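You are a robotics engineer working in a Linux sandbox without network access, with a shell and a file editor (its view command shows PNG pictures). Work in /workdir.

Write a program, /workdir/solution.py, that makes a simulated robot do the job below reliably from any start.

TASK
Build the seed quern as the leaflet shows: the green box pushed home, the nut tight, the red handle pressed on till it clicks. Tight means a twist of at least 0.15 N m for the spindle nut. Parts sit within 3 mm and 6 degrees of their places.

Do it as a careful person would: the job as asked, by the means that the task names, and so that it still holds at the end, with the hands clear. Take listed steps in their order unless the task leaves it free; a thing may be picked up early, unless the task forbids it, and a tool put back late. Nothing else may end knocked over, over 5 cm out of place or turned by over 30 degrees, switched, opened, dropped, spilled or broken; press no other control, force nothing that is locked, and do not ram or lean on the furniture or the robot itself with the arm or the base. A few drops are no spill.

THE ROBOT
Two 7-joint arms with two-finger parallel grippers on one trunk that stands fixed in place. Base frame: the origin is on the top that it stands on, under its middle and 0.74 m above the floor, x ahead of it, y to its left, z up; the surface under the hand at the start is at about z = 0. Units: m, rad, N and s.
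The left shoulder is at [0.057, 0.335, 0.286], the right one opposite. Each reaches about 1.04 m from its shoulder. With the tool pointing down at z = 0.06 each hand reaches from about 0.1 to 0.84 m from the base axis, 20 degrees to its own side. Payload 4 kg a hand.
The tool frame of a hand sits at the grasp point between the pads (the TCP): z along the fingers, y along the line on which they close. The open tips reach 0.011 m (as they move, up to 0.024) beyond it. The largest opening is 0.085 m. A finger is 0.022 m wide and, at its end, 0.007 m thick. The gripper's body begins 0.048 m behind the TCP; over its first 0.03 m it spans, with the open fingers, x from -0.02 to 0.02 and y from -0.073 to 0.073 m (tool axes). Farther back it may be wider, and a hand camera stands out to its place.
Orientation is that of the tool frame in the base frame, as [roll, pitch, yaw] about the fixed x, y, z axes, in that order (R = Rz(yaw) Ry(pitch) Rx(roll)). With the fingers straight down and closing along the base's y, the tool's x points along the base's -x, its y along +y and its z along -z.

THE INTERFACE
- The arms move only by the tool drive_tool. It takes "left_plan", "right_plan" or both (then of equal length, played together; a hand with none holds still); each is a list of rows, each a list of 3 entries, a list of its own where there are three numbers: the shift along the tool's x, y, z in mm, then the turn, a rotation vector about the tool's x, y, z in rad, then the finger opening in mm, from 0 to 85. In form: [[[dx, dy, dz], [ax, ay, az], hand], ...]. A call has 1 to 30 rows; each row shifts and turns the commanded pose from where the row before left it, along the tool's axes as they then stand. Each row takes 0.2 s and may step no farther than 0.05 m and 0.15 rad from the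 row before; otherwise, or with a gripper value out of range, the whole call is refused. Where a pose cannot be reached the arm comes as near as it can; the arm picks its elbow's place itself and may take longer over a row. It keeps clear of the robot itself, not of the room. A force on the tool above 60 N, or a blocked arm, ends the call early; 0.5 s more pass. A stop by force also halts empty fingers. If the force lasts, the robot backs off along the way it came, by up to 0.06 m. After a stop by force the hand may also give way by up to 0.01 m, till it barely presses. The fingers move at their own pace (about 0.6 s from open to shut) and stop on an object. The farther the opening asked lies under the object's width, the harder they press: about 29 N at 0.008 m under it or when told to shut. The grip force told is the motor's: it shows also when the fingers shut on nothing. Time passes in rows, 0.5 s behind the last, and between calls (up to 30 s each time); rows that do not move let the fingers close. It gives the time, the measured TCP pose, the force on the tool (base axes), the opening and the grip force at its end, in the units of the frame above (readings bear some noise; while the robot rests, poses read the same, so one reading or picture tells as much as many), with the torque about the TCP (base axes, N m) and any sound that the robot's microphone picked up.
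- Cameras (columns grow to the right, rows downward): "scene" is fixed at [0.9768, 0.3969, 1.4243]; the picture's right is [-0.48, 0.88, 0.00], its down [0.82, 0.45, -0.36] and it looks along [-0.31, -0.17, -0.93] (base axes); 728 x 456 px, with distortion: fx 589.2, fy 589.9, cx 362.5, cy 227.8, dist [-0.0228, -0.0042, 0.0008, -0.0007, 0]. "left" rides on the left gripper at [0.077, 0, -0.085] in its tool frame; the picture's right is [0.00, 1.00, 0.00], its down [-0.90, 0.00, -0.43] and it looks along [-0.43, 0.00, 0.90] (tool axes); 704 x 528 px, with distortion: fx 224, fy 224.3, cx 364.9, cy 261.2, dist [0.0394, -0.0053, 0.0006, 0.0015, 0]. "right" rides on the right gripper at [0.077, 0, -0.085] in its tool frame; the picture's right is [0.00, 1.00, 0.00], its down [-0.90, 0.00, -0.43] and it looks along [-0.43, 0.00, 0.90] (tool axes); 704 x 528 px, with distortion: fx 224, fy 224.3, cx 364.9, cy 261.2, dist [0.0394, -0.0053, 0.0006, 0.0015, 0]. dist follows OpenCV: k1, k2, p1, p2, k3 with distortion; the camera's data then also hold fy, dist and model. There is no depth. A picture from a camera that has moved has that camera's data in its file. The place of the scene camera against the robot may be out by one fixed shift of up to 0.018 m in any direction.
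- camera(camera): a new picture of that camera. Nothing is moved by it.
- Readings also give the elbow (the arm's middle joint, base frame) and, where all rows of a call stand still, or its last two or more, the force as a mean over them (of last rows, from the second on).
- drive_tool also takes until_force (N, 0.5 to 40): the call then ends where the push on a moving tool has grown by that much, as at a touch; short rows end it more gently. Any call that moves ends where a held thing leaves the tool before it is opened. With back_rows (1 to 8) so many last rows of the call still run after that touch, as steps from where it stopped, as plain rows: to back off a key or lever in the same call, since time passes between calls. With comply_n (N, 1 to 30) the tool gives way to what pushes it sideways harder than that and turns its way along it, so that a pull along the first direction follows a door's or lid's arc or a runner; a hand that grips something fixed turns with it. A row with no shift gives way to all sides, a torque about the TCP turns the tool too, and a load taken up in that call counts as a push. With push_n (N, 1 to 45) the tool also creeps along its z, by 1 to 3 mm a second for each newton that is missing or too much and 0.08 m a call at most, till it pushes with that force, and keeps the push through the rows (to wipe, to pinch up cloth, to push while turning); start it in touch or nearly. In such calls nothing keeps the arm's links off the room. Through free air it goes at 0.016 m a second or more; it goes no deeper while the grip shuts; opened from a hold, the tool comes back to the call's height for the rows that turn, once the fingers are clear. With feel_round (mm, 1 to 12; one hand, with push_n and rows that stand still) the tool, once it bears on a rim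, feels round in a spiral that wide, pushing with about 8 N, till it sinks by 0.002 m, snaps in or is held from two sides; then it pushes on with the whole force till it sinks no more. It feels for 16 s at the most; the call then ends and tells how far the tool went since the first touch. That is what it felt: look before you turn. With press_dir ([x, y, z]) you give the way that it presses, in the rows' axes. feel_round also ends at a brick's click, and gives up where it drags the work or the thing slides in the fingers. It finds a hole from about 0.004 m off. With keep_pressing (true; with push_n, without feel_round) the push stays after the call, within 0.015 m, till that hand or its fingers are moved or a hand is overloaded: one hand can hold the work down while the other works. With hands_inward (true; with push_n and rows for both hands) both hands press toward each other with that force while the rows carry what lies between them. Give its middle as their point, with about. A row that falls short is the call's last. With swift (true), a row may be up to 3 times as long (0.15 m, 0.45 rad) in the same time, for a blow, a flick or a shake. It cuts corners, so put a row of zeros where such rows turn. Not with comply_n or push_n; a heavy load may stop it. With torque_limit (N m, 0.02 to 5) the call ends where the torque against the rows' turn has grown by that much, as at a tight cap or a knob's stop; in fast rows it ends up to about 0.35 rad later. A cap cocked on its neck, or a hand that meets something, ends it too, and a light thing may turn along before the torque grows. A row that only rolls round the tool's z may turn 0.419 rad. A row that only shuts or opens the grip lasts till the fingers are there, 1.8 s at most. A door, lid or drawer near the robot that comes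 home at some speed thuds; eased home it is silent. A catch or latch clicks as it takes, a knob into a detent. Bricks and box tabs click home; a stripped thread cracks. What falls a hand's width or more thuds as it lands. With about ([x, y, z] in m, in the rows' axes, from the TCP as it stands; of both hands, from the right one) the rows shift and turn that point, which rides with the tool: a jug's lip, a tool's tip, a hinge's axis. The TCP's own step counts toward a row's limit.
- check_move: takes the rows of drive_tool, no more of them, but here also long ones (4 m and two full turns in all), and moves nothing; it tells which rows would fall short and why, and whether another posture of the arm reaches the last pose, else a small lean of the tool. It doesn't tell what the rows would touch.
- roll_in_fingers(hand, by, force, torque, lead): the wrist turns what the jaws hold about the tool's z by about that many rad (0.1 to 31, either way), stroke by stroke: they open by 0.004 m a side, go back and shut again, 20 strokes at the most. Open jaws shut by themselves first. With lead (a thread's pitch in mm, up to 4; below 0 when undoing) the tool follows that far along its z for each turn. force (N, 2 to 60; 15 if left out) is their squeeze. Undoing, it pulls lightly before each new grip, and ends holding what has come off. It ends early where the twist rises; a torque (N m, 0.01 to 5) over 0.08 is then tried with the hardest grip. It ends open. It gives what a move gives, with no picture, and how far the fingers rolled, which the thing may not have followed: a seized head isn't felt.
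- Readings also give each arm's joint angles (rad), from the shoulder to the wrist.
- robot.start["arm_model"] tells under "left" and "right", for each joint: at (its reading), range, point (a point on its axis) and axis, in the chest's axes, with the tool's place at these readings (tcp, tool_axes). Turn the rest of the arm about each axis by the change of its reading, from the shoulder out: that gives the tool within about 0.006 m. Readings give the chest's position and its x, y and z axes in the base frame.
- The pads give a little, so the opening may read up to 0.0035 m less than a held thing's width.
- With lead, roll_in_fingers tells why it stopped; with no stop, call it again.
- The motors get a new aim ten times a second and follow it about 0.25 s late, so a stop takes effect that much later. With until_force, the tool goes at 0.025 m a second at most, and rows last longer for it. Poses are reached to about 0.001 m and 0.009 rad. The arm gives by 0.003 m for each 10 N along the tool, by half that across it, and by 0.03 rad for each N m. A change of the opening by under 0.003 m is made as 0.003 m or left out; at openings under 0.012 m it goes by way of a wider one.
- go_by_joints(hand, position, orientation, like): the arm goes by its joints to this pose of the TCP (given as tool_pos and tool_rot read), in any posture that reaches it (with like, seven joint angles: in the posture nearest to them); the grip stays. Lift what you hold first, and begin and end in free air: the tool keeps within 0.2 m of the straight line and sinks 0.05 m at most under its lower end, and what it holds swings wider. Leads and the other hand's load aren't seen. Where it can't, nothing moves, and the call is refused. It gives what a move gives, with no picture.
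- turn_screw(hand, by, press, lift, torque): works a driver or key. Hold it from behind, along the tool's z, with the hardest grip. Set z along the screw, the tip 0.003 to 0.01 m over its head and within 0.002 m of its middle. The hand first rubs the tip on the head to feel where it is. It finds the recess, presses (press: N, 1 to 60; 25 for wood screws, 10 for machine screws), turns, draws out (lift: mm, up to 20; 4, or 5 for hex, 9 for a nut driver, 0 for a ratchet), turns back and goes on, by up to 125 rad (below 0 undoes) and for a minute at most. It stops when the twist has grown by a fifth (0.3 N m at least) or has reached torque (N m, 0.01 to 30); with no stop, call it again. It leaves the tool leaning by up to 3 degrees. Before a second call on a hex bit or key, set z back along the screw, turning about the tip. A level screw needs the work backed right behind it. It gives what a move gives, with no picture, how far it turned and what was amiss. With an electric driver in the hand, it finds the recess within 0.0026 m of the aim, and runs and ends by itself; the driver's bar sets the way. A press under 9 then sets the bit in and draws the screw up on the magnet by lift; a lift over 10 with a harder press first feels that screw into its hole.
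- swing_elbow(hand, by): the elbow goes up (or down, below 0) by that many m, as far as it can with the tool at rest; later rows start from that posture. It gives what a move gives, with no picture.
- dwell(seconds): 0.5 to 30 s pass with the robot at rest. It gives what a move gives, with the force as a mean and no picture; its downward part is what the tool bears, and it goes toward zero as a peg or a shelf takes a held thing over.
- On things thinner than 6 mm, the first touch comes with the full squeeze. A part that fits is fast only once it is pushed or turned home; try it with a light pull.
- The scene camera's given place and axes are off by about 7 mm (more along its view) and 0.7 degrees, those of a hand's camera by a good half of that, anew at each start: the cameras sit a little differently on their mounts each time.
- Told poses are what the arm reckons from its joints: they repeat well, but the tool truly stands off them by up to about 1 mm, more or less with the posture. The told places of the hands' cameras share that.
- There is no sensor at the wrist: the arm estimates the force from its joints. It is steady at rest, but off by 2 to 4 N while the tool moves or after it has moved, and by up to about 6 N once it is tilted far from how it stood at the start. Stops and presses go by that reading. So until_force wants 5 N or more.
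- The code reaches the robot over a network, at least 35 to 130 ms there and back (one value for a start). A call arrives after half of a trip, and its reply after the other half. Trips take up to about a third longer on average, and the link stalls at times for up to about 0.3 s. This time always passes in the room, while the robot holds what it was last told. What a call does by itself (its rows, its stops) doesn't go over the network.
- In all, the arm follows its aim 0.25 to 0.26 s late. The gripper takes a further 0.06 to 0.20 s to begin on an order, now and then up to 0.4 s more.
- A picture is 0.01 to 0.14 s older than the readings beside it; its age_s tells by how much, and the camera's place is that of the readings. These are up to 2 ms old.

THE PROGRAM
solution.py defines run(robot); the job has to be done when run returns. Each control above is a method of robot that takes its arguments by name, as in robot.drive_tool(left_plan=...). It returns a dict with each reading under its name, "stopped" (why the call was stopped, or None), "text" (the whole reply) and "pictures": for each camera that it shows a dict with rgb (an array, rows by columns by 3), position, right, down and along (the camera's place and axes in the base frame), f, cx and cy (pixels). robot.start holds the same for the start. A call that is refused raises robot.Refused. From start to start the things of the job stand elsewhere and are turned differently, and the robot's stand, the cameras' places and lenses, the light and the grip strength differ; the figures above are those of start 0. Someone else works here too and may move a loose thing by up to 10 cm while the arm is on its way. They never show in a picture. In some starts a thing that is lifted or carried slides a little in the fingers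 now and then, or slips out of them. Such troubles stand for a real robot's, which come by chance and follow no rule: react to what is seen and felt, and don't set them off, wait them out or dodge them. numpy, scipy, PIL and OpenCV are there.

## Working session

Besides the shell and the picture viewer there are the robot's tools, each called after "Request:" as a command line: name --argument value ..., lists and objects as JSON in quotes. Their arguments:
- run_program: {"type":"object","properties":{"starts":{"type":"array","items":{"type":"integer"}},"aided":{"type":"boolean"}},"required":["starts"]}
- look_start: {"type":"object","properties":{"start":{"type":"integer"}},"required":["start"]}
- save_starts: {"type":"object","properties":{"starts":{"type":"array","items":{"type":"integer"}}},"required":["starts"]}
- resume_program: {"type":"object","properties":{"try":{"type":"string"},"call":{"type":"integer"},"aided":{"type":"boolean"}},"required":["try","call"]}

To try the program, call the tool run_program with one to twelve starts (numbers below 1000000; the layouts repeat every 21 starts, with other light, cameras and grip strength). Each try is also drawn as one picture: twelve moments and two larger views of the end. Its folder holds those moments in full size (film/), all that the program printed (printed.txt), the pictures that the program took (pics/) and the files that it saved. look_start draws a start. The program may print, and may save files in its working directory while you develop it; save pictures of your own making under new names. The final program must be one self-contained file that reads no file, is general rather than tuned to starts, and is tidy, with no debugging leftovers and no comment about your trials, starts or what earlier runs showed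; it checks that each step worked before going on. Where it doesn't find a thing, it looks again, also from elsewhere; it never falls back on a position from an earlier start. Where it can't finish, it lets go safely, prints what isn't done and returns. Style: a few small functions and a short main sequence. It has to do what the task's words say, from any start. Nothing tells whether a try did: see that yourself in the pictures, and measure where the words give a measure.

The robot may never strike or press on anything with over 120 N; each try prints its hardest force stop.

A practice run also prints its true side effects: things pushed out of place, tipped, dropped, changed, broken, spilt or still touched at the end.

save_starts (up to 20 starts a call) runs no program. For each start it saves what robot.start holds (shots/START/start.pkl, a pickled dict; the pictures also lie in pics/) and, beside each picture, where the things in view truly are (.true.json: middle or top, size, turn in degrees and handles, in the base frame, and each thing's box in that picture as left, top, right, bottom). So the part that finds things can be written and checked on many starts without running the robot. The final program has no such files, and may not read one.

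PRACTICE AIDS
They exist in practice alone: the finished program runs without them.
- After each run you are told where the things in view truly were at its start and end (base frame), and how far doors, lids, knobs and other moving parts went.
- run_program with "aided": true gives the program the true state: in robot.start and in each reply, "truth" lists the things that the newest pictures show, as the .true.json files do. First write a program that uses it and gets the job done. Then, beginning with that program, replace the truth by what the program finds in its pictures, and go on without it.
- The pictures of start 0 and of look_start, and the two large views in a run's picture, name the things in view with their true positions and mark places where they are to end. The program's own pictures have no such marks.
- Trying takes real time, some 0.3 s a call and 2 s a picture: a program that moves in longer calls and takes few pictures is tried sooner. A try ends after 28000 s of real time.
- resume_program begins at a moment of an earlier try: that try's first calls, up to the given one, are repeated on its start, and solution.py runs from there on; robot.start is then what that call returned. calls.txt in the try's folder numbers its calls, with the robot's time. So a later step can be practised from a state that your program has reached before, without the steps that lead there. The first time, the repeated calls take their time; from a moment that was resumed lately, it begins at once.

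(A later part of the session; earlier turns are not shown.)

```bash
cd /workdir && cat src/00_head.py src/10_shapes.py src/15_things.py
```

```text
"""Builds the seed quern. Lengths are in mm, poses are 4x4 matrices, angles are in degrees."""
import contextlib
import functools
import itertools

import cv2
import numpy as np
from scipy.ndimage import distance_transform_edt, maximum_filter
from scipy.spatial import KDTree
from scipy.spatial.transform import Rotation

inv = np.linalg.inv
norm = np.linalg.norm
UP = np.array([0.0, 0.0, 1.0])


class Trouble(Exception):
    """A step did not work out."""


# ---------------------------------------------------------------- poses

def pose(p=(0, 0, 0), turn=(0, 0, 0)):
    """Pose from a place and a rotation vector."""
    T = np.eye(4)
    T[:3, :3] = Rotation.from_rotvec(np.array(turn, float), degrees=True).as_matrix()
    T[:3, 3] = p
    return T


def shift(x=0, y=0, z=0):
    return pose((x, y, z))


def spin(angle):
    return pose(turn=(0, 0, angle))


def carry(T, points):
    return np.asarray(points, float) @ T[:3, :3].T + T[:3, 3]


def turn_of(T):
    return Rotation.from_matrix(T[:3, :3]).as_rotvec(degrees=True)


def wrap(angle):
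    return (angle + 180) % 360 - 180


def bearing(v):
    return np.degrees(np.arctan2(v[1], v[0]))


def angle_between(a, b):
    return np.degrees(np.arctan2(norm(np.cross(a, b)), np.dot(a, b)))


def unit(v):
    return np.asarray(v) / max(norm(v), 1e-9)


def swing(a, b):
    """The shortest rotation vector that takes direction a to direction b."""
    return unit(np.cross(a, b)) * angle_between(a, b)


def turned_about(point, turn):
    return pose(point, turn) @ pose(-np.asarray(point))


FINGERS_DOWN = pose(turn=(0, 180, 0))


def tool_at(p, yaw, lean=(0, 0, 0)):
    """Tool pose with the fingers down; at yaw 0 the camera looks ahead."""
    return pose(p, lean) @ spin(yaw) @ FINGERS_DOWN


def split_tool(T):
    """The place, yaw and lean that tool_at makes T from."""
    lean = swing(-UP, T[:3, 2])
    return T[:3, 3].copy(), bearing((pose(turn=-lean) @ T @ FINGERS_DOWN)[:3, 0]), lean



# ---------------------------------------------------------------- shapes

def line(a, b):
    """Points along a straight edge, each followed by the edge's direction."""
    length = norm(b - a)
    count = int(np.clip(length / 2.5, 2, 40))
    t = (np.arange(count)[:, None] + 0.5) / count
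    return np.hstack([a + t * (b - a), np.tile((b - a) / length, (count, 1))])


def circle(r, z, x=0, y=0):
    a = np.linspace(0, 2 * np.pi, int(np.clip(3 * r, 20, 100)), endpoint=False)
    c, s = np.cos(a), np.sin(a)
    return np.c_[x + r * c, y + r * s, z + 0 * a, -s, c, 0 * a]


def carry_edges(T, edges):
    return np.hstack([carry(T, edges[:, :3]), edges[:, 3:] @ T[:3, :3].T])


class Block:
    def __init__(self, x, y, z, at=np.eye(4)):
        spans = np.array([x, y, z], float)
        self.back, self.half = inv(at @ pose(spans.mean(1))), np.ptp(spans, axis=1) / 2
        corners = itertools.combinations(np.array(list(itertools.product(*spans))), 2)
        self.wire = carry_edges(at, np.vstack([line(a, b) for a, b in corners if np.count_nonzero(a - b) == 1]))

    def distance(self, points):
        x, y, z = (np.abs(carry(self.back, points)) - self.half).T
        outside = np.sqrt(np.maximum(x, 0) ** 2 + np.maximum(y, 0) ** 2 + np.maximum(z, 0) ** 2)
        return outside + np.minimum(np.maximum(np.maximum(x, y), z), 0)

    def edges(self, eye):
        return self.wire


class Tray(Block):
    """A block that is hollow and open at the top."""

    def __init__(self, x, y, z, wall):
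        super().__init__(x, y, z)
        self.hollow = Block(np.add(x, (wall, -wall)), np.add(y, (wall, -wall)), (z[0] + wall, z[1] + 50))
        mouth = Block(np.add(x, (wall, -wall)), np.add(y, (wall, -wall)), z).wire
        self.wire = np.vstack([self.wire, mouth[mouth[:, 2] == z[1]]])

    def distance(self, points):
        return np.maximum(super().distance(points), -self.hollow.distance(points))


class Lathe:
    """A turned body, given by its profile of (radius, height) corners."""
    CELL = 0.2

    def __init__(self, *profile, at=np.eye(4)):
        self.profile, self.at, self.back = np.array(profile, float), at, inv(at)
        self.wire = carry_edges(at, np.vstack([circle(r, z) for r, z in profile if r > 0]))
        self.origin = np.array([0, self.profile[:, 1].min() - 30])
        cells = np.int32(np.round((self.profile - self.origin) / self.CELL))
        solid = cv2.fillPoly(np.zeros(cells.max(0)[::-1] + 150, np.uint8), [cells], 1)
        self.field = (distance_transform_edt(1 - solid) - distance_transform_edt(solid) + solid) * self.CELL

    def distance(self, points):
        x, y, z = carry(self.back, points).T
        cell = np.array([z - self.origin[1], np.hypot(x, y)]) / self.CELL
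        near = np.clip(cell, 0, np.array(self.field.shape)[:, None] - 1)
        return self.field[tuple(np.int32(near + 0.5))] + np.hypot(*(cell - near)) * self.CELL

    def edges(self, eye):
        """The rims, and the flanks as they are seen from the eye."""
        x, y, z = carry(self.back, eye)
        found = [self.wire]
        for (r0, z0), (r1, z1) in zip(self.profile, self.profile[1:]):
            if z1 > z0 + 3:
                cosine = (r0 + (r1 - r0) * (z - z0) / (z1 - z0)) / max(np.hypot(x, y), 1e-6)
                for side in (-1, 1) if abs(cosine) < 1 else ():
                    T = self.at @ spin(bearing((x, y)) + side * np.degrees(np.arccos(cosine)))
                    found.append(line(*carry(T, [(r0, 0, z0), (r1, 0, z1)])))
        return np.vstack(found)


class Shape:
    """Blocks and turned bodies, with further edges (holes, grooves) marked on them."""

    def __init__(self, *pieces, marks=()):
        self.pieces, self.marks = pieces, list(marks)
        self.wire = np.vstack([piece.wire for piece in pieces])[:, :3]
        self.middle = (self.wire.min(0) + self.wire.max(0)) / 2
        self.radius = norm(self.wire - self.middle, axis=1).max()

    def skin(self):
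        """Points all over the surface."""
        spans = [np.linspace(a, b, int((b - a) / 2.5) + 2) for a, b in zip(self.wire.min(0), self.wire.max(0))]
        points = np.stack(np.meshgrid(*spans), -1).reshape(-1, 3)
        return points[np.abs(self.distance(points) + 1) < 1.3]

    def distance(self, points):
        return np.min([piece.distance(points) for piece in self.pieces], axis=0)

    def edges(self, eye):
        return np.vstack([piece.edges(eye) for piece in self.pieces] + self.marks)


class Body:
    """A shape that stands somewhere."""

    def __init__(self, shape, T, name=""):
        self.shape, self.T, self.name = shape, T, name

    def at(self, T):
        return Body(self.shape, T, self.name)

    @property
    def middle(self):
        return carry(self.T, self.shape.middle)

    @property
    def wire(self):
        return carry(self.T, self.shape.wire)

    def distance(self, points, far=30):
        """Signed distances of the points; those beyond far are not told exactly."""
        local = carry(inv(self.T), points)
        found = np.sqrt(((local - self.shape.middle) ** 2) @ np.ones(3)) - self.shape.radius
        near = found < far
        if near.any():
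            found[near] = self.shape.distance(local[near])
        return found


def clearance(movers, others, far=30):
    """The smallest gap between two groups of bodies, up to far."""
    gap = far
    for a, b in itertools.product(movers, others):
        if norm(a.middle - b.middle) < a.shape.radius + b.shape.radius + gap:
            gap = min(gap, a.distance(b.wire, gap).min(), b.distance(a.wire, gap).min())
    return gap


# ---------------------------------------------------------------- the things of the job

BOARD_TOP = 9
CORNERS = [(75, 60), (-75, 60), (-75, -60), (75, -60)]
PIN = shift(45, 0, 20)
END_FOR_END = shift(z=68) @ pose(turn=(180, 0, 0))
THREAD_PITCH = 1.25

SHAPES = {
    "board": Shape(Block((-420, 420), (-170, 170), (0, BOARD_TOP)), Block((-349, -129), (-142, -110), (9, 22)),
                   Block((83, 89), (-127, -121), (9, 23)), marks=[circle(6.7, 22, x, -126) for x in range(-329, -148, 60)]),
    "leaflet": Shape(Block((-212, 212), (0, 308), (-3, 0))),
    "base": Shape(Block((-95, 95), (-85, 85), (0, 22)), Block((-37, 37), (76, 83), (22, 32)),
                  Block((-37, -29.8), (-75, 76), (22, 28)), Block((29.8, 37), (-75, 76), (22, 28)),
                  marks=[circle(6.5, 22, x, y) for x, y in CORNERS]),
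    "pillar": Shape(Lathe((0, 0), (4, 0), (6, 2), (6, 11), (11, 11), (11, 61), (6, 61), (6, 70), (4, 72), (0, 72))),
    "deck": Shape(Block((-95, 95), (-80, 80), (0, 12)), Lathe((69.4, 12), (69.4, 21), (73.7, 21), (73.7, 12)),
                  Lathe((0, 12), (7, 12), (7, 60.5), (3.8, 63), (3.8, 76), (0, 76)),
                  marks=[circle(6.7, 12, x, y) for x, y in CORNERS] + [circle(4.8, 12, 0, y) for y in (-62.5, 62.5)]),
    "box": Shape(Tray((-29, 29), (-75, 75), (0, 34), 4),
                 Lathe((0, 0), (3, 0), (3, 11), (8, 11), (8, 16), (0, 16), at=pose((0, -75, 19), (90, 0, 0)))),
    "bed stone": Shape(Lathe((7.4, 0), (55, 0), (55, 18), (13, 18), (13, 51.4), (11.4, 53), (7.4, 53))),
    "runner": Shape(Lathe((13.5, 0), (55, 0), (55, 18), (53, 20), (24, 20), (24, 31.5), (22.5, 33), (13.5, 33)),
                    Lathe((0, 0), (3, 0), (3, 15.5), (0, 15.5), at=PIN)),
    "nut": Shape(Lathe((4.1, 0), (15, 0), (15, 12), (14, 13), (4.1, 13))),
    "hopper": Shape(Lathe((25, 0), (28.7, 0), (28.7, 25.5), (34, 44), (31, 44), (25, 25.5))),
    "handle": Shape(Lathe((0, 0), (9, 0), (9, 64), (5.3, 68), (0, 68)), marks=[circle(9, 17), circle(4, 0)]),
}
RUNWAY = Shape(Block((-45, 50), (-270, -85), (0, 150)))  # where the box passes on its way into the base
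FENCE = Shape(Block((520, 530), (-300, 300), (0, 170)))  # keeps the hands off the counter beyond the board's left end
TABLE = Body(Shape(Block((-1500, 1500), (-1500, 1500), (-50, 0))), np.eye(4), "table")

# Ways to take each part, the best first: the point between the pads, the width there, how far the fingertips
# go past that point, and the part's axis along which the fingers close (None: across its z axis).
GRIPS = {
    "pillar": [((0, 0, 50), 22, 12, None)],
    "lying pillar": [((0, 0, z), 22, 8, None) for z in (23, 49, 36)] + [((0, 0, 36), 72, 7, 2)],
    "deck": [((0, 0, 45), 14, 15, None)],
    "box": [((x, y, 24), width, 10, 0) for y in (-58, 0) for x, width in ((0, 58), (27, 4), (-27, 4))],
    "bed stone": [((0, 0, 40), 26, 12, None)],
    "runner": [((0, 0, 27), 48, 4.5, None)],
    "nut": [((0, 0, 7), 30, 4, None)],
    "hopper": [((0, 0, 43), 68, 13, None)],
    "handle": [((0, 0, 58), 18, 10, None)],
    "lying handle": [((0, 0, z), 18, 6, None) for z in (24, 14, 32, 44, 54)] + [((0, 0, 34), 68, 6, 2)],
}


class Part(Body):
    """A part of the quern. Its state is lost, loose, held or built; tried lists the tool poses of earlier grasps."""

    def __init__(self, name):
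        super().__init__(SHAPES[name], None, name)
        self.state, self.tried = "lost", []


def lying(part):
    return part.name in ("pillar", "handle") and bool(abs(part.T[2, 2]) < 0.7)


def fingertip(opening):
    """How far the fingertips reach beyond the TCP."""
    return np.sqrt(57.5 ** 2 - (opening / 2 - 5.5) ** 2) - 33


@functools.lru_cache(None)
def gripper(opening):
    """Pads, links, palm, wrist and camera in the tool frame."""
    pad, tip = opening / 2, fingertip(opening)
    knuckle, heel, root, crank = np.array([(pad + 8, tip - 44), (pad + 26, tip - 51), (13, -78), (61, -63 - 0.28 * opening)])
    pieces = []
    for side in (spin(0), spin(180)):
        pieces += [Block((-11, 11), (pad, pad + thick), (tip - back, tip - front), side)
                   for thick, front, back in ((7.5, 0, 4), (12, 4, 12), (14, 12, 40))]
        pieces += [Block((-half, half), (-6, norm(b - a) + 6), (-6, 6), side @ pose((0, *a), (bearing(b - a), 0, 0)))
                   for a, b, half in ((knuckle, root, 20), (knuckle, heel, 9), (heel, crank, 9))]
    return Shape(*pieces, Block((-20, 20), (-38, 38), (-78, -48)), Block((-48, 48), (-48, 48), (-250, -78)),
                 Block((48, 100), (-24, 24), (-125, -72)))
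```

```bash
cd /workdir && cat src/20_view.py src/30_find.py
```

```text
# ---------------------------------------------------------------- pictures

RAY_STEPS = np.r_[np.geomspace(0.7, 20, 14), np.arange(25, 200, 6)]
FINE = 100  # images are kept as small whole numbers, in steps of one part in this many


def camera_pose(picture):
    T = pose(np.array(picture["position"]) * 1000)
    T[:3, :3] = Rotation.from_matrix(np.array([picture[k] for k in ("right", "down", "along")]).T).as_matrix()
    return T


class View:
    """A picture from a hand's camera."""

    def __init__(self, picture, arm):
        self.arm, self.tool = arm, arm.tool.copy()
        self.focal, self.centre = np.array([picture["f"], picture["fy"]]), np.array([picture["cx"], picture["cy"]])
        self.lens = picture["dist"]
        self.rgb = cv2.GaussianBlur(picture["rgb"].astype(np.int16) * FINE, (0, 0), 0.6)
        self.free = np.zeros(self.rgb.shape[:2], np.uint8)
        self.free[4:-4, 4:-4] = 1
        self.hide(gripper(round(arm.gap)).pieces[:-2], self.tool)

    @property
    def camera(self):
        return self.tool @ self.arm.mount

    @property
    def eye(self):
        return self.camera[:3, 3]

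    def project(self, points):
        local = carry(inv(self.camera), points)
        depth = np.maximum(local[..., 2], 1)
        x, y = local[..., 0] / depth, local[..., 1] / depth
        k1, k2, p1, p2, k3 = self.lens
        r2 = np.minimum(x * x + y * y, 6)
        gain = 1 + r2 * (k1 + r2 * (k2 + r2 * k3)) + 2 * (p1 * y + p2 * x)
        return np.stack([x * gain + p2 * r2, y * gain + p1 * r2], -1) * self.focal + self.centre

    def hide(self, pieces, T):
        """Rules out the pixels that these pieces cover."""
        for piece in pieces:
            hull = cv2.convexHull(np.int32(self.project(carry(T, piece.wire[:, :3])).round()))
            cv2.fillConvexPoly(self.free, hull, 0)
            cv2.polylines(self.free, [hull], True, 0, 5)

    def grain(self):
        """How clear an edge each pixel lies on, times the cosine and sine of twice its normal's angle."""
        dx, dy = (cv2.Scharr(vivid(self.rgb), -1, *order) / 32 for order in ((1, 0), (0, 1)))
        doubled = np.dstack([(dx * dx - dy * dy).sum(2), 2 * (dx * dy).sum(2)])
        doubled = cv2.GaussianBlur(doubled, (0, 0), 0.7)
        size = norm(doubled, axis=2, keepdims=True) + 1e-6
        return np.int16(np.round(FINE * doubled / size * np.sqrt(size) / (np.sqrt(size) + 4)))

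    def sees(self, points):
        return sample(self.free, self.project(points)) > 0

    def outline(self, group, others=()):
        """The edge points of a group of bodies that are in sight, with their directions."""
        edges = np.vstack([carry_edges(body.T, body.shape.edges(carry(inv(body.T), self.eye))) for body in group])
        edges = edges[self.sees(edges[:, :3])]
        for blocker in (*group, *others):
            rays = self.eye - edges[:, :3]
            rays /= norm(rays, axis=1)[:, None]
            near = norm(np.cross(blocker.middle - self.eye, rays), axis=1) < blocker.shape.radius
            along = edges[near, None, :3] + rays[near, None] * RAY_STEPS[:, None]
            near[near] = (blocker.distance(along.reshape(-1, 3), 0).reshape(along.shape[:2]) < -0.3).any(1)
            edges = edges[~near]
        return edges

    def trace(self, edges):
        """Pixels and unit normals of edge points."""
        pixels = self.project(edges[:, :3])
        ahead = self.project(edges[:, :3] + 0.3 * edges[:, 3:]) - pixels
        return pixels, ahead[:, ::-1] * (-1, 1) / (norm(ahead, axis=1)[:, None] + 1e-9)

    def agreement(self, pixels, normals):
        """For each edge point: 1 on a clear edge of its direction, 0 on none, -1 on one across it."""
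        x, y = normals.T
        return (sample(self.grain, pixels) * np.c_[x * x - y * y, 2 * x * y]).sum(-1) / FINE

    def search(self, pixels, normals, reach):
        """How far along its normal the picture's edge lies from each point, and that edge's weight."""
        steps = np.arange(-reach - 1, reach + 1.01, 0.25)
        across = pixels[:, None] + normals[:, None] * steps[:, None]
        beside = (normals[:, ::-1] * (1, -1))[:, None]
        colours = vivid(sum(sample(self.rgb, across + k * beside, cv2.INTER_CUBIC) for k in (-1, 0, 1)) / 3)
        slope = norm(colours[:, 4:] - colours[:, :-4], axis=2)
        before, here, after, steps = slope[:, :-2], slope[:, 1:-1], slope[:, 2:], steps[3:-3]
        merit = ((here >= before) & (here > after)) * np.minimum(here, 25) * np.exp(-(steps / reach) ** 2 * 1.4)
        best = np.arange(len(pixels)), merit.argmax(1)
        a, b, c = before[best], here[best], after[best]
        offset = steps[best[1]] + 0.125 * (a - c) / np.minimum(a - 2 * b + c, -1e-6)
        found = merit[best] > 0
        return offset * found, found * np.clip((b - 2) / 15, 0, 1)


def vivid(rgb):
    """Stronger colours, which tell wood from wood."""
    rgb = np.float32(rgb) / FINE
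    return 2 * rgb - rgb.mean(-1, keepdims=True)


def sample(image, pixels, how=cv2.INTER_LINEAR):
    shape = pixels.shape[:-1] + image.shape[2:]
    if not pixels.size:
        return np.zeros(shape, np.float32)
    grid = np.float32(pixels).reshape(len(pixels), -1, 2)
    return np.float32(cv2.remap(image, grid, None, how)).reshape(shape)


# ---------------------------------------------------------------- fitting shapes to pictures

def align(group, views, others, slack, reaches=(4, 3, 2, 1.5, 1.5), axes=np.eye(3), tune=None):
    """The motion that lays the edges of a rigid group of bodies on those in the views.

    slack tells how far the group may be off in three shifts and three turns along the axes.
    With tune, an arm, the place of that arm's camera is corrected as well.
    """
    slack = np.r_[slack, (5, 5, 5, 1, 1, 1) if tune else ()] + 1e-6
    motion, gone = np.eye(4), np.zeros(len(slack))
    for stage, reach in enumerate(reaches):
        if stage in (0, len(reaches) - 2):
            moved = [body.at(motion @ body.T) for body in group]
            outlines = [carry_edges(inv(motion), view.outline(moved, others)) for view in views]
        pivot = carry(motion, group[0].middle)
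        rows, offsets, weights = [], [], []
        for view, outline in zip(views, outlines):
            edges = carry_edges(motion, outline)
            points, (pixels, normals) = edges[:, :3], view.trace(edges)
            pull = np.array([((view.project(points + 0.01 * e) - pixels) * normals).sum(1) / 0.01 for e in np.eye(3)]).T
            row = [pull @ axes, np.radians(np.cross(points - pivot, pull)) @ axes]
            if tune:
                own = view.camera[:3, :3]
                row += [-pull @ own, -np.radians(np.cross(points - view.eye, pull)) @ own]
            offset, weight = view.search(pixels, normals, reach)
            rows.append(np.hstack(row)), offsets.append(offset), weights.append(weight)
        rows, offsets, weights = map(np.concatenate, (rows, offsets, weights))
        step = np.zeros(len(slack))
        for spread in np.array([1, 0.5, 0.35, 0.25, 0.25]) * reach:
            trust = weights / (1 + ((offsets - rows @ step) / spread) ** 2)
            step = np.linalg.solve(rows.T * trust @ rows + np.diag(slack ** -2), rows.T * trust @ offsets - gone / slack ** 2)
        gone += step
        motion = pose(axes @ step[:3]) @ turned_about(pivot, axes @ step[3:6]) @ motion
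        if tune:
            tune.mount = tune.mount @ pose(step[6:9], step[9:])
    return motion


def refine(body, *given, **options):
    return body.at(align([body], *given, **options) @ body.T)


def marks(group, views, others):
    """For each edge point of the group that is in sight, how well its view bears it out."""
    return np.concatenate([np.zeros(0)] + [view.agreement(*view.trace(view.outline(group, others))) for view in views])


def support(group, views, others):
    """How well the views bear out the group's edges: near 0 if it is not there."""
    found = marks(group, views, others)
    return found.sum() / (len(found) + 20)


def sketch(view, bodies, others=(), size=400, pad=14):  # DEV
    uv = view.project(view.outline(bodies, others)[:, :3]); al = np.vstack([view.project(b.wire) for b in bodies])  # DEV
    lo = np.clip(al.min(0) - pad, 0, [680, 500]).astype(int); hi = np.clip(al.max(0) + pad, lo + 20, [704, 528]).astype(int)  # DEV
    s = size / max(hi - lo); im = np.clip(view.rgb / FINE * (.75 + .25 * view.free[..., None]), 0, 255).astype(np.uint8)  # DEV
    im = cv2.resize(im[lo[1]:hi[1], lo[0]:hi[0], ::-1], None, fx=s, fy=s, interpolation=cv2.INTER_CUBIC)  # DEV
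    for u in (uv - lo + .5) * s - .5: cv2.circle(im, tuple(np.int32(u * 16)), 14, (0, 255, 0), -1, cv2.LINE_AA, 4)  # DEV
    return im  # DEV


# ---------------------------------------------------------------- finding things

# Hue, saturation and brightness (logarithmic, against the grey board), each with its spread.
PAINTS = {
    "board": ((0, 999), (0.0, 0.035), (-0.05, 0.18)),
    "steel": ((55, 60), (0.05, 0.035), (0.25, 0.3)),
    "paper": ((0, 999), (0.02, 0.05), (0.7, 0.2)),
    "shade": ((0, 999), (0.02, 0.06), (-0.9, 0.4)),
    "brown": ((38, 6), (0.38, 0.12), (-0.3, 0.35)),
    "beige": ((54.5, 3), (0.38, 0.1), (0.15, 0.35)),
    "table": ((60.5, 2), (0.52, 0.05), (0.25, 0.2)),
    "green": ((125, 12), (0.18, 0.06), (-0.15, 0.5)),
    "brass": ((72, 4.5), (1.0, 0.4), (-0.6, 0.55)),
    "red": ((5, 7), (0.8, 0.25), (-0.3, 0.45)),
}
PAINT_OF = {"board": "board", "leaflet": "paper", "base": "brown", "deck": "brown", "box": "green", "runner": "beige",
            "bed stone": "steel", "hopper": "brass", "handle": "red", "pillar": "beige", "nut": "steel"}
WOOD = np.float32([0.256, 0.453])
CELL = 4
LEVELS = np.arange(5, 190, 8)
GRID = np.stack(np.meshgrid(np.arange(60, 920, CELL), np.arange(-620, 660, CELL), indexing="ij"), -1)


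def grid_at(height):
    return np.dstack([GRID, np.full(GRID.shape[:2], height)])


def cells(points):
    """The cells of the grid over which the points lie."""
    return tuple(np.clip(np.int32((points[:, :2] - GRID[0, 0]) / CELL + 0.5), 0, np.subtract(GRID.shape[:2], 1)).T)


def paint_numbers(view):
    """For each pixel the number of the paint that it shows."""
    logs, ground = np.log(np.float32(view.rgb) / FINE + 4), grid_at(BOARD_TOP)[::2, ::2]
    seen = sample(logs, view.project(ground))[view.sees(ground)]
    seen = seen[(np.ptp(seen, axis=1) < 0.25) & (seen[:, 1] > np.log(50)) & (seen[:, 1] < np.log(150))]
    grey = np.median(seen, axis=0) if len(seen) > 100 else np.log([100, 100, 100])
    r, g, b = np.moveaxis(logs - np.float32(grey), 2, 0)
    tint = np.dstack([r - g, g - b])
    wood = np.float32((norm(tint - WOOD, axis=2) < 0.14) & (r + g + b > 0.1))
    wood = cv2.erode(wood, np.ones((13, 13)))[::4, ::4]
    sheen = cv2.GaussianBlur((tint[::4, ::4] - WOOD) * wood[..., None], (0, 0), 8)
    sheen /= cv2.GaussianBlur(wood, (0, 0), 8)[..., None] + 0.04
    tint -= cv2.resize(sheen, r.shape[::-1]) * np.minimum(norm(tint, axis=2, keepdims=True) / norm(WOOD), 1)
    colour = bearing(np.moveaxis(tint, 2, 0)), norm(tint, axis=2), (r + g + b) / 3
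    numbers, least = np.full(r.shape, 255, np.uint8), 16
    for number, paint in enumerate(PAINTS.values()):
        misfit = sum(((value - mean) / spread) ** 2 for value, (mean, spread) in zip(colour, paint))
        numbers[misfit < least], least = number, np.minimum(misfit, least)
    return numbers


def paint_votes(views):
    """For each paint, level and cell of the grid, the percentage of the views that see that paint there."""
    votes = np.zeros((len(PAINTS), len(LEVELS), *GRID.shape[:2]), np.uint8)
    painted = [paint_numbers(view) for view in views]
    for level, height in enumerate(LEVELS):
        points, counts, total = grid_at(height), np.zeros(votes[:, level].shape, np.float32), 0.3
        for view, numbers in zip(views, painted):
            pixels = view.project(points)
            weight = sample(view.free, pixels) * np.float32(np.minimum(400 / norm(points - view.eye, axis=2), 1.5) ** 2)
            counts += weight * (sample(numbers, pixels, cv2.INTER_NEAREST) == np.arange(len(PAINTS))[:, None, None])
            total += weight
        votes[:, level] = np.round(100 * counts / total)
    return dict(zip(PAINTS, votes))


def attitudes(name):
    """The ways in which a thing may rest, with its middle over the origin."""
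    shape = SHAPES[name]
    if name == "leaflet":
        return [shift(z=BOARD_TOP) @ spin(a) @ pose(turn=(59, 0, 0)) for a in range(20, 161, 3)]
    if name == "board":
        return [spin(a) for a in range(0, 360, 3)]
    upright = [spin(a) for a in range(0, {"base": 360, "box": 360, "deck": 180}.get(name, 1), 6)]
    lying = [spin(a) @ pose(turn=(0, 90, 0)) for a in range(0, {"handle": 360, "pillar": 180}.get(name, 0), 15)]
    centred = [T @ pose(-shape.middle) for T in upright + lying]
    return [shift(z=BOARD_TOP - carry(T, shape.wire)[:, 2].min()) @ T for T in centred]


def relief(known):
    """For each cell of the grid, how high the known things reach."""
    heights = np.zeros(GRID.shape[:2], np.float32)
    for thing in known:
        points = carry(thing.T, thing.shape.skin)
        np.maximum.at(heights, cells(points), points[:, 2])
    return heights


def no_room_for(name, known, lifts):
    """For each number of levels that the thing may lie above the board, the cells where it cannot be."""
    barred = np.zeros((lifts, *GRID.shape[:2]), bool)
    holding = cv2.dilate(relief(known), np.ones((2 * int(SHAPES[name].radius / CELL) + 1,) * 2))
    for thing, lift in itertools.product(known, range(lifts)):
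        if thing.name == "board":
            x, y, _ = np.moveaxis(carry(inv(thing.T), grid_at(0)), 2, 0)
            barred[lift] |= (np.abs(x + 30) > 520) | (np.abs(y - 40) > 260) | (y < 170) & (name == "leaflet")
            barred[lift] |= holding < LEVELS[lift] - 5
        else:
            barred[lift] |= thing.distance(grid_at(LEVELS[lift] + 12).reshape(-1, 3), 3).reshape(holding.shape) < 3
    return barred


def guesses(name, votes, barred):
    """Poses at which the thing's paint fills its shape and not its surroundings, the best first."""
    shape, paint, found = SHAPES[name], votes[PAINT_OF[name]], []
    for T in attitudes(name):
        wire = carry(T, shape.wire)
        span = int(np.abs(wire[:, :2]).max() / CELL) + 5
        levels = np.flatnonzero((LEVELS > wire[:, 2].min() - 2) & (LEVELS < wire[:, 2].max() + 2))
        levels = levels[:1 if name == "board" else 9]
        steps = np.arange(-span, span + 1) * CELL
        points = np.stack(np.meshgrid(LEVELS[levels], steps, steps, indexing="ij"), -1)[..., [1, 2, 0]]
        depth = Body(shape, T).distance(points.reshape(-1, 3)).reshape(points.shape[:3])
        inside, around = depth < 1.5, (depth > 5) & (depth < 16)
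        kernels = np.float32(inside / inside.sum() - 0.7 * around / around.sum()) / 100
        scores = np.zeros(barred.shape, np.float32)
        for lift in np.flatnonzero(~barred.all((1, 2))):
            for layer, kernel in zip(paint[levels[0] + lift:], kernels):
                scores[lift] += cv2.filter2D(layer, cv2.CV_32F, kernel, borderType=cv2.BORDER_CONSTANT) * ~barred[lift]
        for lift, i, j in np.argwhere((scores == maximum_filter(scores, (3, 5, 5))) & (scores > 0.06)):
            found.append((scores[lift, i, j], shift(*GRID[i, j], LEVELS[lift] - LEVELS[0]) @ T))
    return [T for _, T in sorted(found, key=lambda guess: -guess[0])]


def nearest_views(views, point, count):
    seeing = [view for view in views if view.sees(point[None])[0]]
    return sorted(seeing, key=lambda view: norm(view.eye - point))[:count]


def nudge(body, views):
    """The best of the small shifts of the body, judged by its edges, and its support."""
    shifts = np.array(list(itertools.product((-5, -2.5, 0, 2.5, 5), (-5, -2.5, 0, 2.5, 5), (0,))))
    merits, count = np.zeros(len(shifts)), 20
    for view in views:
        edges = view.outline([body])
        merits += view.agreement(view.project(edges[:, :3] + shifts[:, None]), view.trace(edges)[1]).sum(1)
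        count += len(edges)
    return merits.max() / count, body.at(pose(shifts[merits.argmax()]) @ body.T)


def rests(body, heights):
    """The body as it is, set down on or beside what lies under it, and tipped the way in which it sinks lowest."""
    def set_down(tilt, ground=heights):
        T = turned_about(body.middle, tilt) @ body.T
        points = carry(T, body.shape.skin[::3])
        return body.at(shift(z=(ground[cells(points)] - points[:, 2]).max()) @ T)

    level = set_down((0, 0, 0))
    options = [level, set_down((0, 0, 0), cv2.erode(heights, np.ones((5, 5))))]
    for tilts in ((5, 10, 15), (24, 34)):
        tipped = min((set_down(tilt * spin(way)[:3, 0]) for tilt in tilts for way in range(0, 360, 20)),
                     key=lambda tipped: tipped.middle[2])
        options += [tipped] * bool(tipped.middle[2] < level.middle[2] - 0.5)
    found = [body]
    for option in options:
        if abs(option.middle[2] - body.middle[2]) < 25 and all(np.abs(option.wire - old.wire).max() > 2 for old in found):
            found.append(option)
    return found


def settle(body, views, others, reaches=(5, 3.5, 2.5, 1.5, 1.5)):
    """Fits a loose thing; one that stands nearly upright is taken to stand upright."""
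    body = refine(body, views, others, (9, 9, 3, 4, 4, 9), reaches)
    if angle_between(body.T[:3, 2], UP) < 5:
        upright = turned_about(body.middle, swing(body.T[:3, 2], UP)) @ body.T
        body = refine(body.at(upright), views, others, (9, 9, 1, 0, 0, 9), (2, 1.5))
    return body


def by_its_pin(runner, views, others):
    """The runner, turned to where its pin shows."""
    stone, pin = (Shape(piece) for piece in runner.shape.pieces)
    turned = [runner.T @ spin(angle) for angle in np.arange(0, 360, 1.5)]
    merits = [support([Body(pin, T)], views, [Body(stone, T), *others]) for T in turned]
    log("pin", round(max(merits), 2), np.argmax(merits) * 1.5, round(np.sort(merits)[-12], 2))  # DEV
    if max(merits) < 0.15:
        return runner
    T = turned[int(np.argmax(merits))]
    seen = refine(Body(pin, T), views, [Body(stone, T), *others], (1, 1, 0, 0, 0, 0), (2, 1.5, 1.5))
    return runner.at(T @ spin(bearing(carry(inv(T), seen.middle))))


def bore_shows(handle, views, others):
    """How clearly the views show the dark bore in the handle's lower end; below 0 if they show a plain end."""
    face, evidence = Body(Shape(Lathe((0, 0), (6.3, 0), (0, 0.2))), handle.T), 0
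    cores = circle(1.2, 0)[:, :3] + np.array(list(itertools.product((-1.5, 0, 1.5), (-1.5, 0, 1.5), (0,))))[:, None]
    for view in views:
        eye = carry(inv(handle.T), view.eye)
        if -eye[2] > 0.4 * norm(eye) and len(view.outline([face], others)) == len(face.wire):
            core, rim = (sample(view.rgb, view.project(points))[..., 0] for points in (carry(handle.T, cores), face.wire))
            evidence += min(200 / norm(eye), 1) ** 2 * (0.7 - core.mean(1).min() / np.median(rim))
    return evidence


def by_its_bore(handle, views, others):
    """The handle, turned end for end if the views show its bore at the other end."""
    twins = handle, handle.at(handle.T @ END_FOR_END)
    shows = [bore_shows(twin, views, others) for twin in twins]
    log("bore", np.round(shows, 2))  # DEV
    return settle(twins[1], views, others, (3, 2, 1.5)) if shows[1] > shows[0] + 0.05 else handle


def by_its_ends(body, views, others):
    """The body or its twin turned half round, whichever the edges that tell them apart bear out."""
    twins, merits = (body, settle(body.at(body.T @ spin(180)), views, others, (3, 2, 1.5))), [0, 0]
    for (number, twin), view in itertools.product(enumerate(twins), views):
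        outline, turned = view.outline([twin], others), twin.T @ spin(180)
        shared = KDTree(carry(turned, twin.shape.edges(carry(inv(turned), view.eye))[:, :3]))
        merits[number] += view.agreement(*view.trace(outline[shared.query(outline[:, :3])[0] > 2])).sum()
    log("way round", body.name, np.round(merits))  # DEV
    return twins[int(np.argmax(merits))]


def right_way_round(body, views, others):
    judge = {"runner": by_its_pin, "handle": by_its_bore, "box": by_its_ends, "base": by_its_ends}.get(body.name)
    return judge(body, views, others) if judge else body


def spot(name, views, votes, known, lifts=1, hints=()):
    """Poses that the thing may have, each with its support, the best first; hints are further poses to try."""
    tries = {"pillar": 75, "nut": 40}.get(name, 16) * (1 + (lifts > 1))
    heights = relief([thing for thing in known if lifts > 1 or thing.name == "board"])
    rough = [Body(SHAPES[name], T, name) for T in guesses(name, votes, no_room_for(name, known, lifts))[:tries]]
    if name not in ("board", "leaflet", "base"):
        rough = [body for guess in rough for body in rests(guess, heights)]
    rough += [Body(SHAPES[name], T, name) for T in hints]
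    rough = [nudge(body, nearest_views(views, body.middle, 5)) for body in rough]
    found, others = [], [thing for thing in known if thing.name != "board"]
    reaches = (16, 12, 8, 5, 3, 2) if name in ("board", "leaflet") else (5, 3.5, 2.5, 1.5, 1.5)
    for _, body in sorted(rough, key=lambda guess: -guess[0])[:max(8, tries // 3)]:
        near = nearest_views(views, body.middle, 6)
        if near:
            body = settle(body, near, others, reaches)
            found.append((support([body], near, others), body))
    return sorted(found, key=lambda guess: -guess[0])
```

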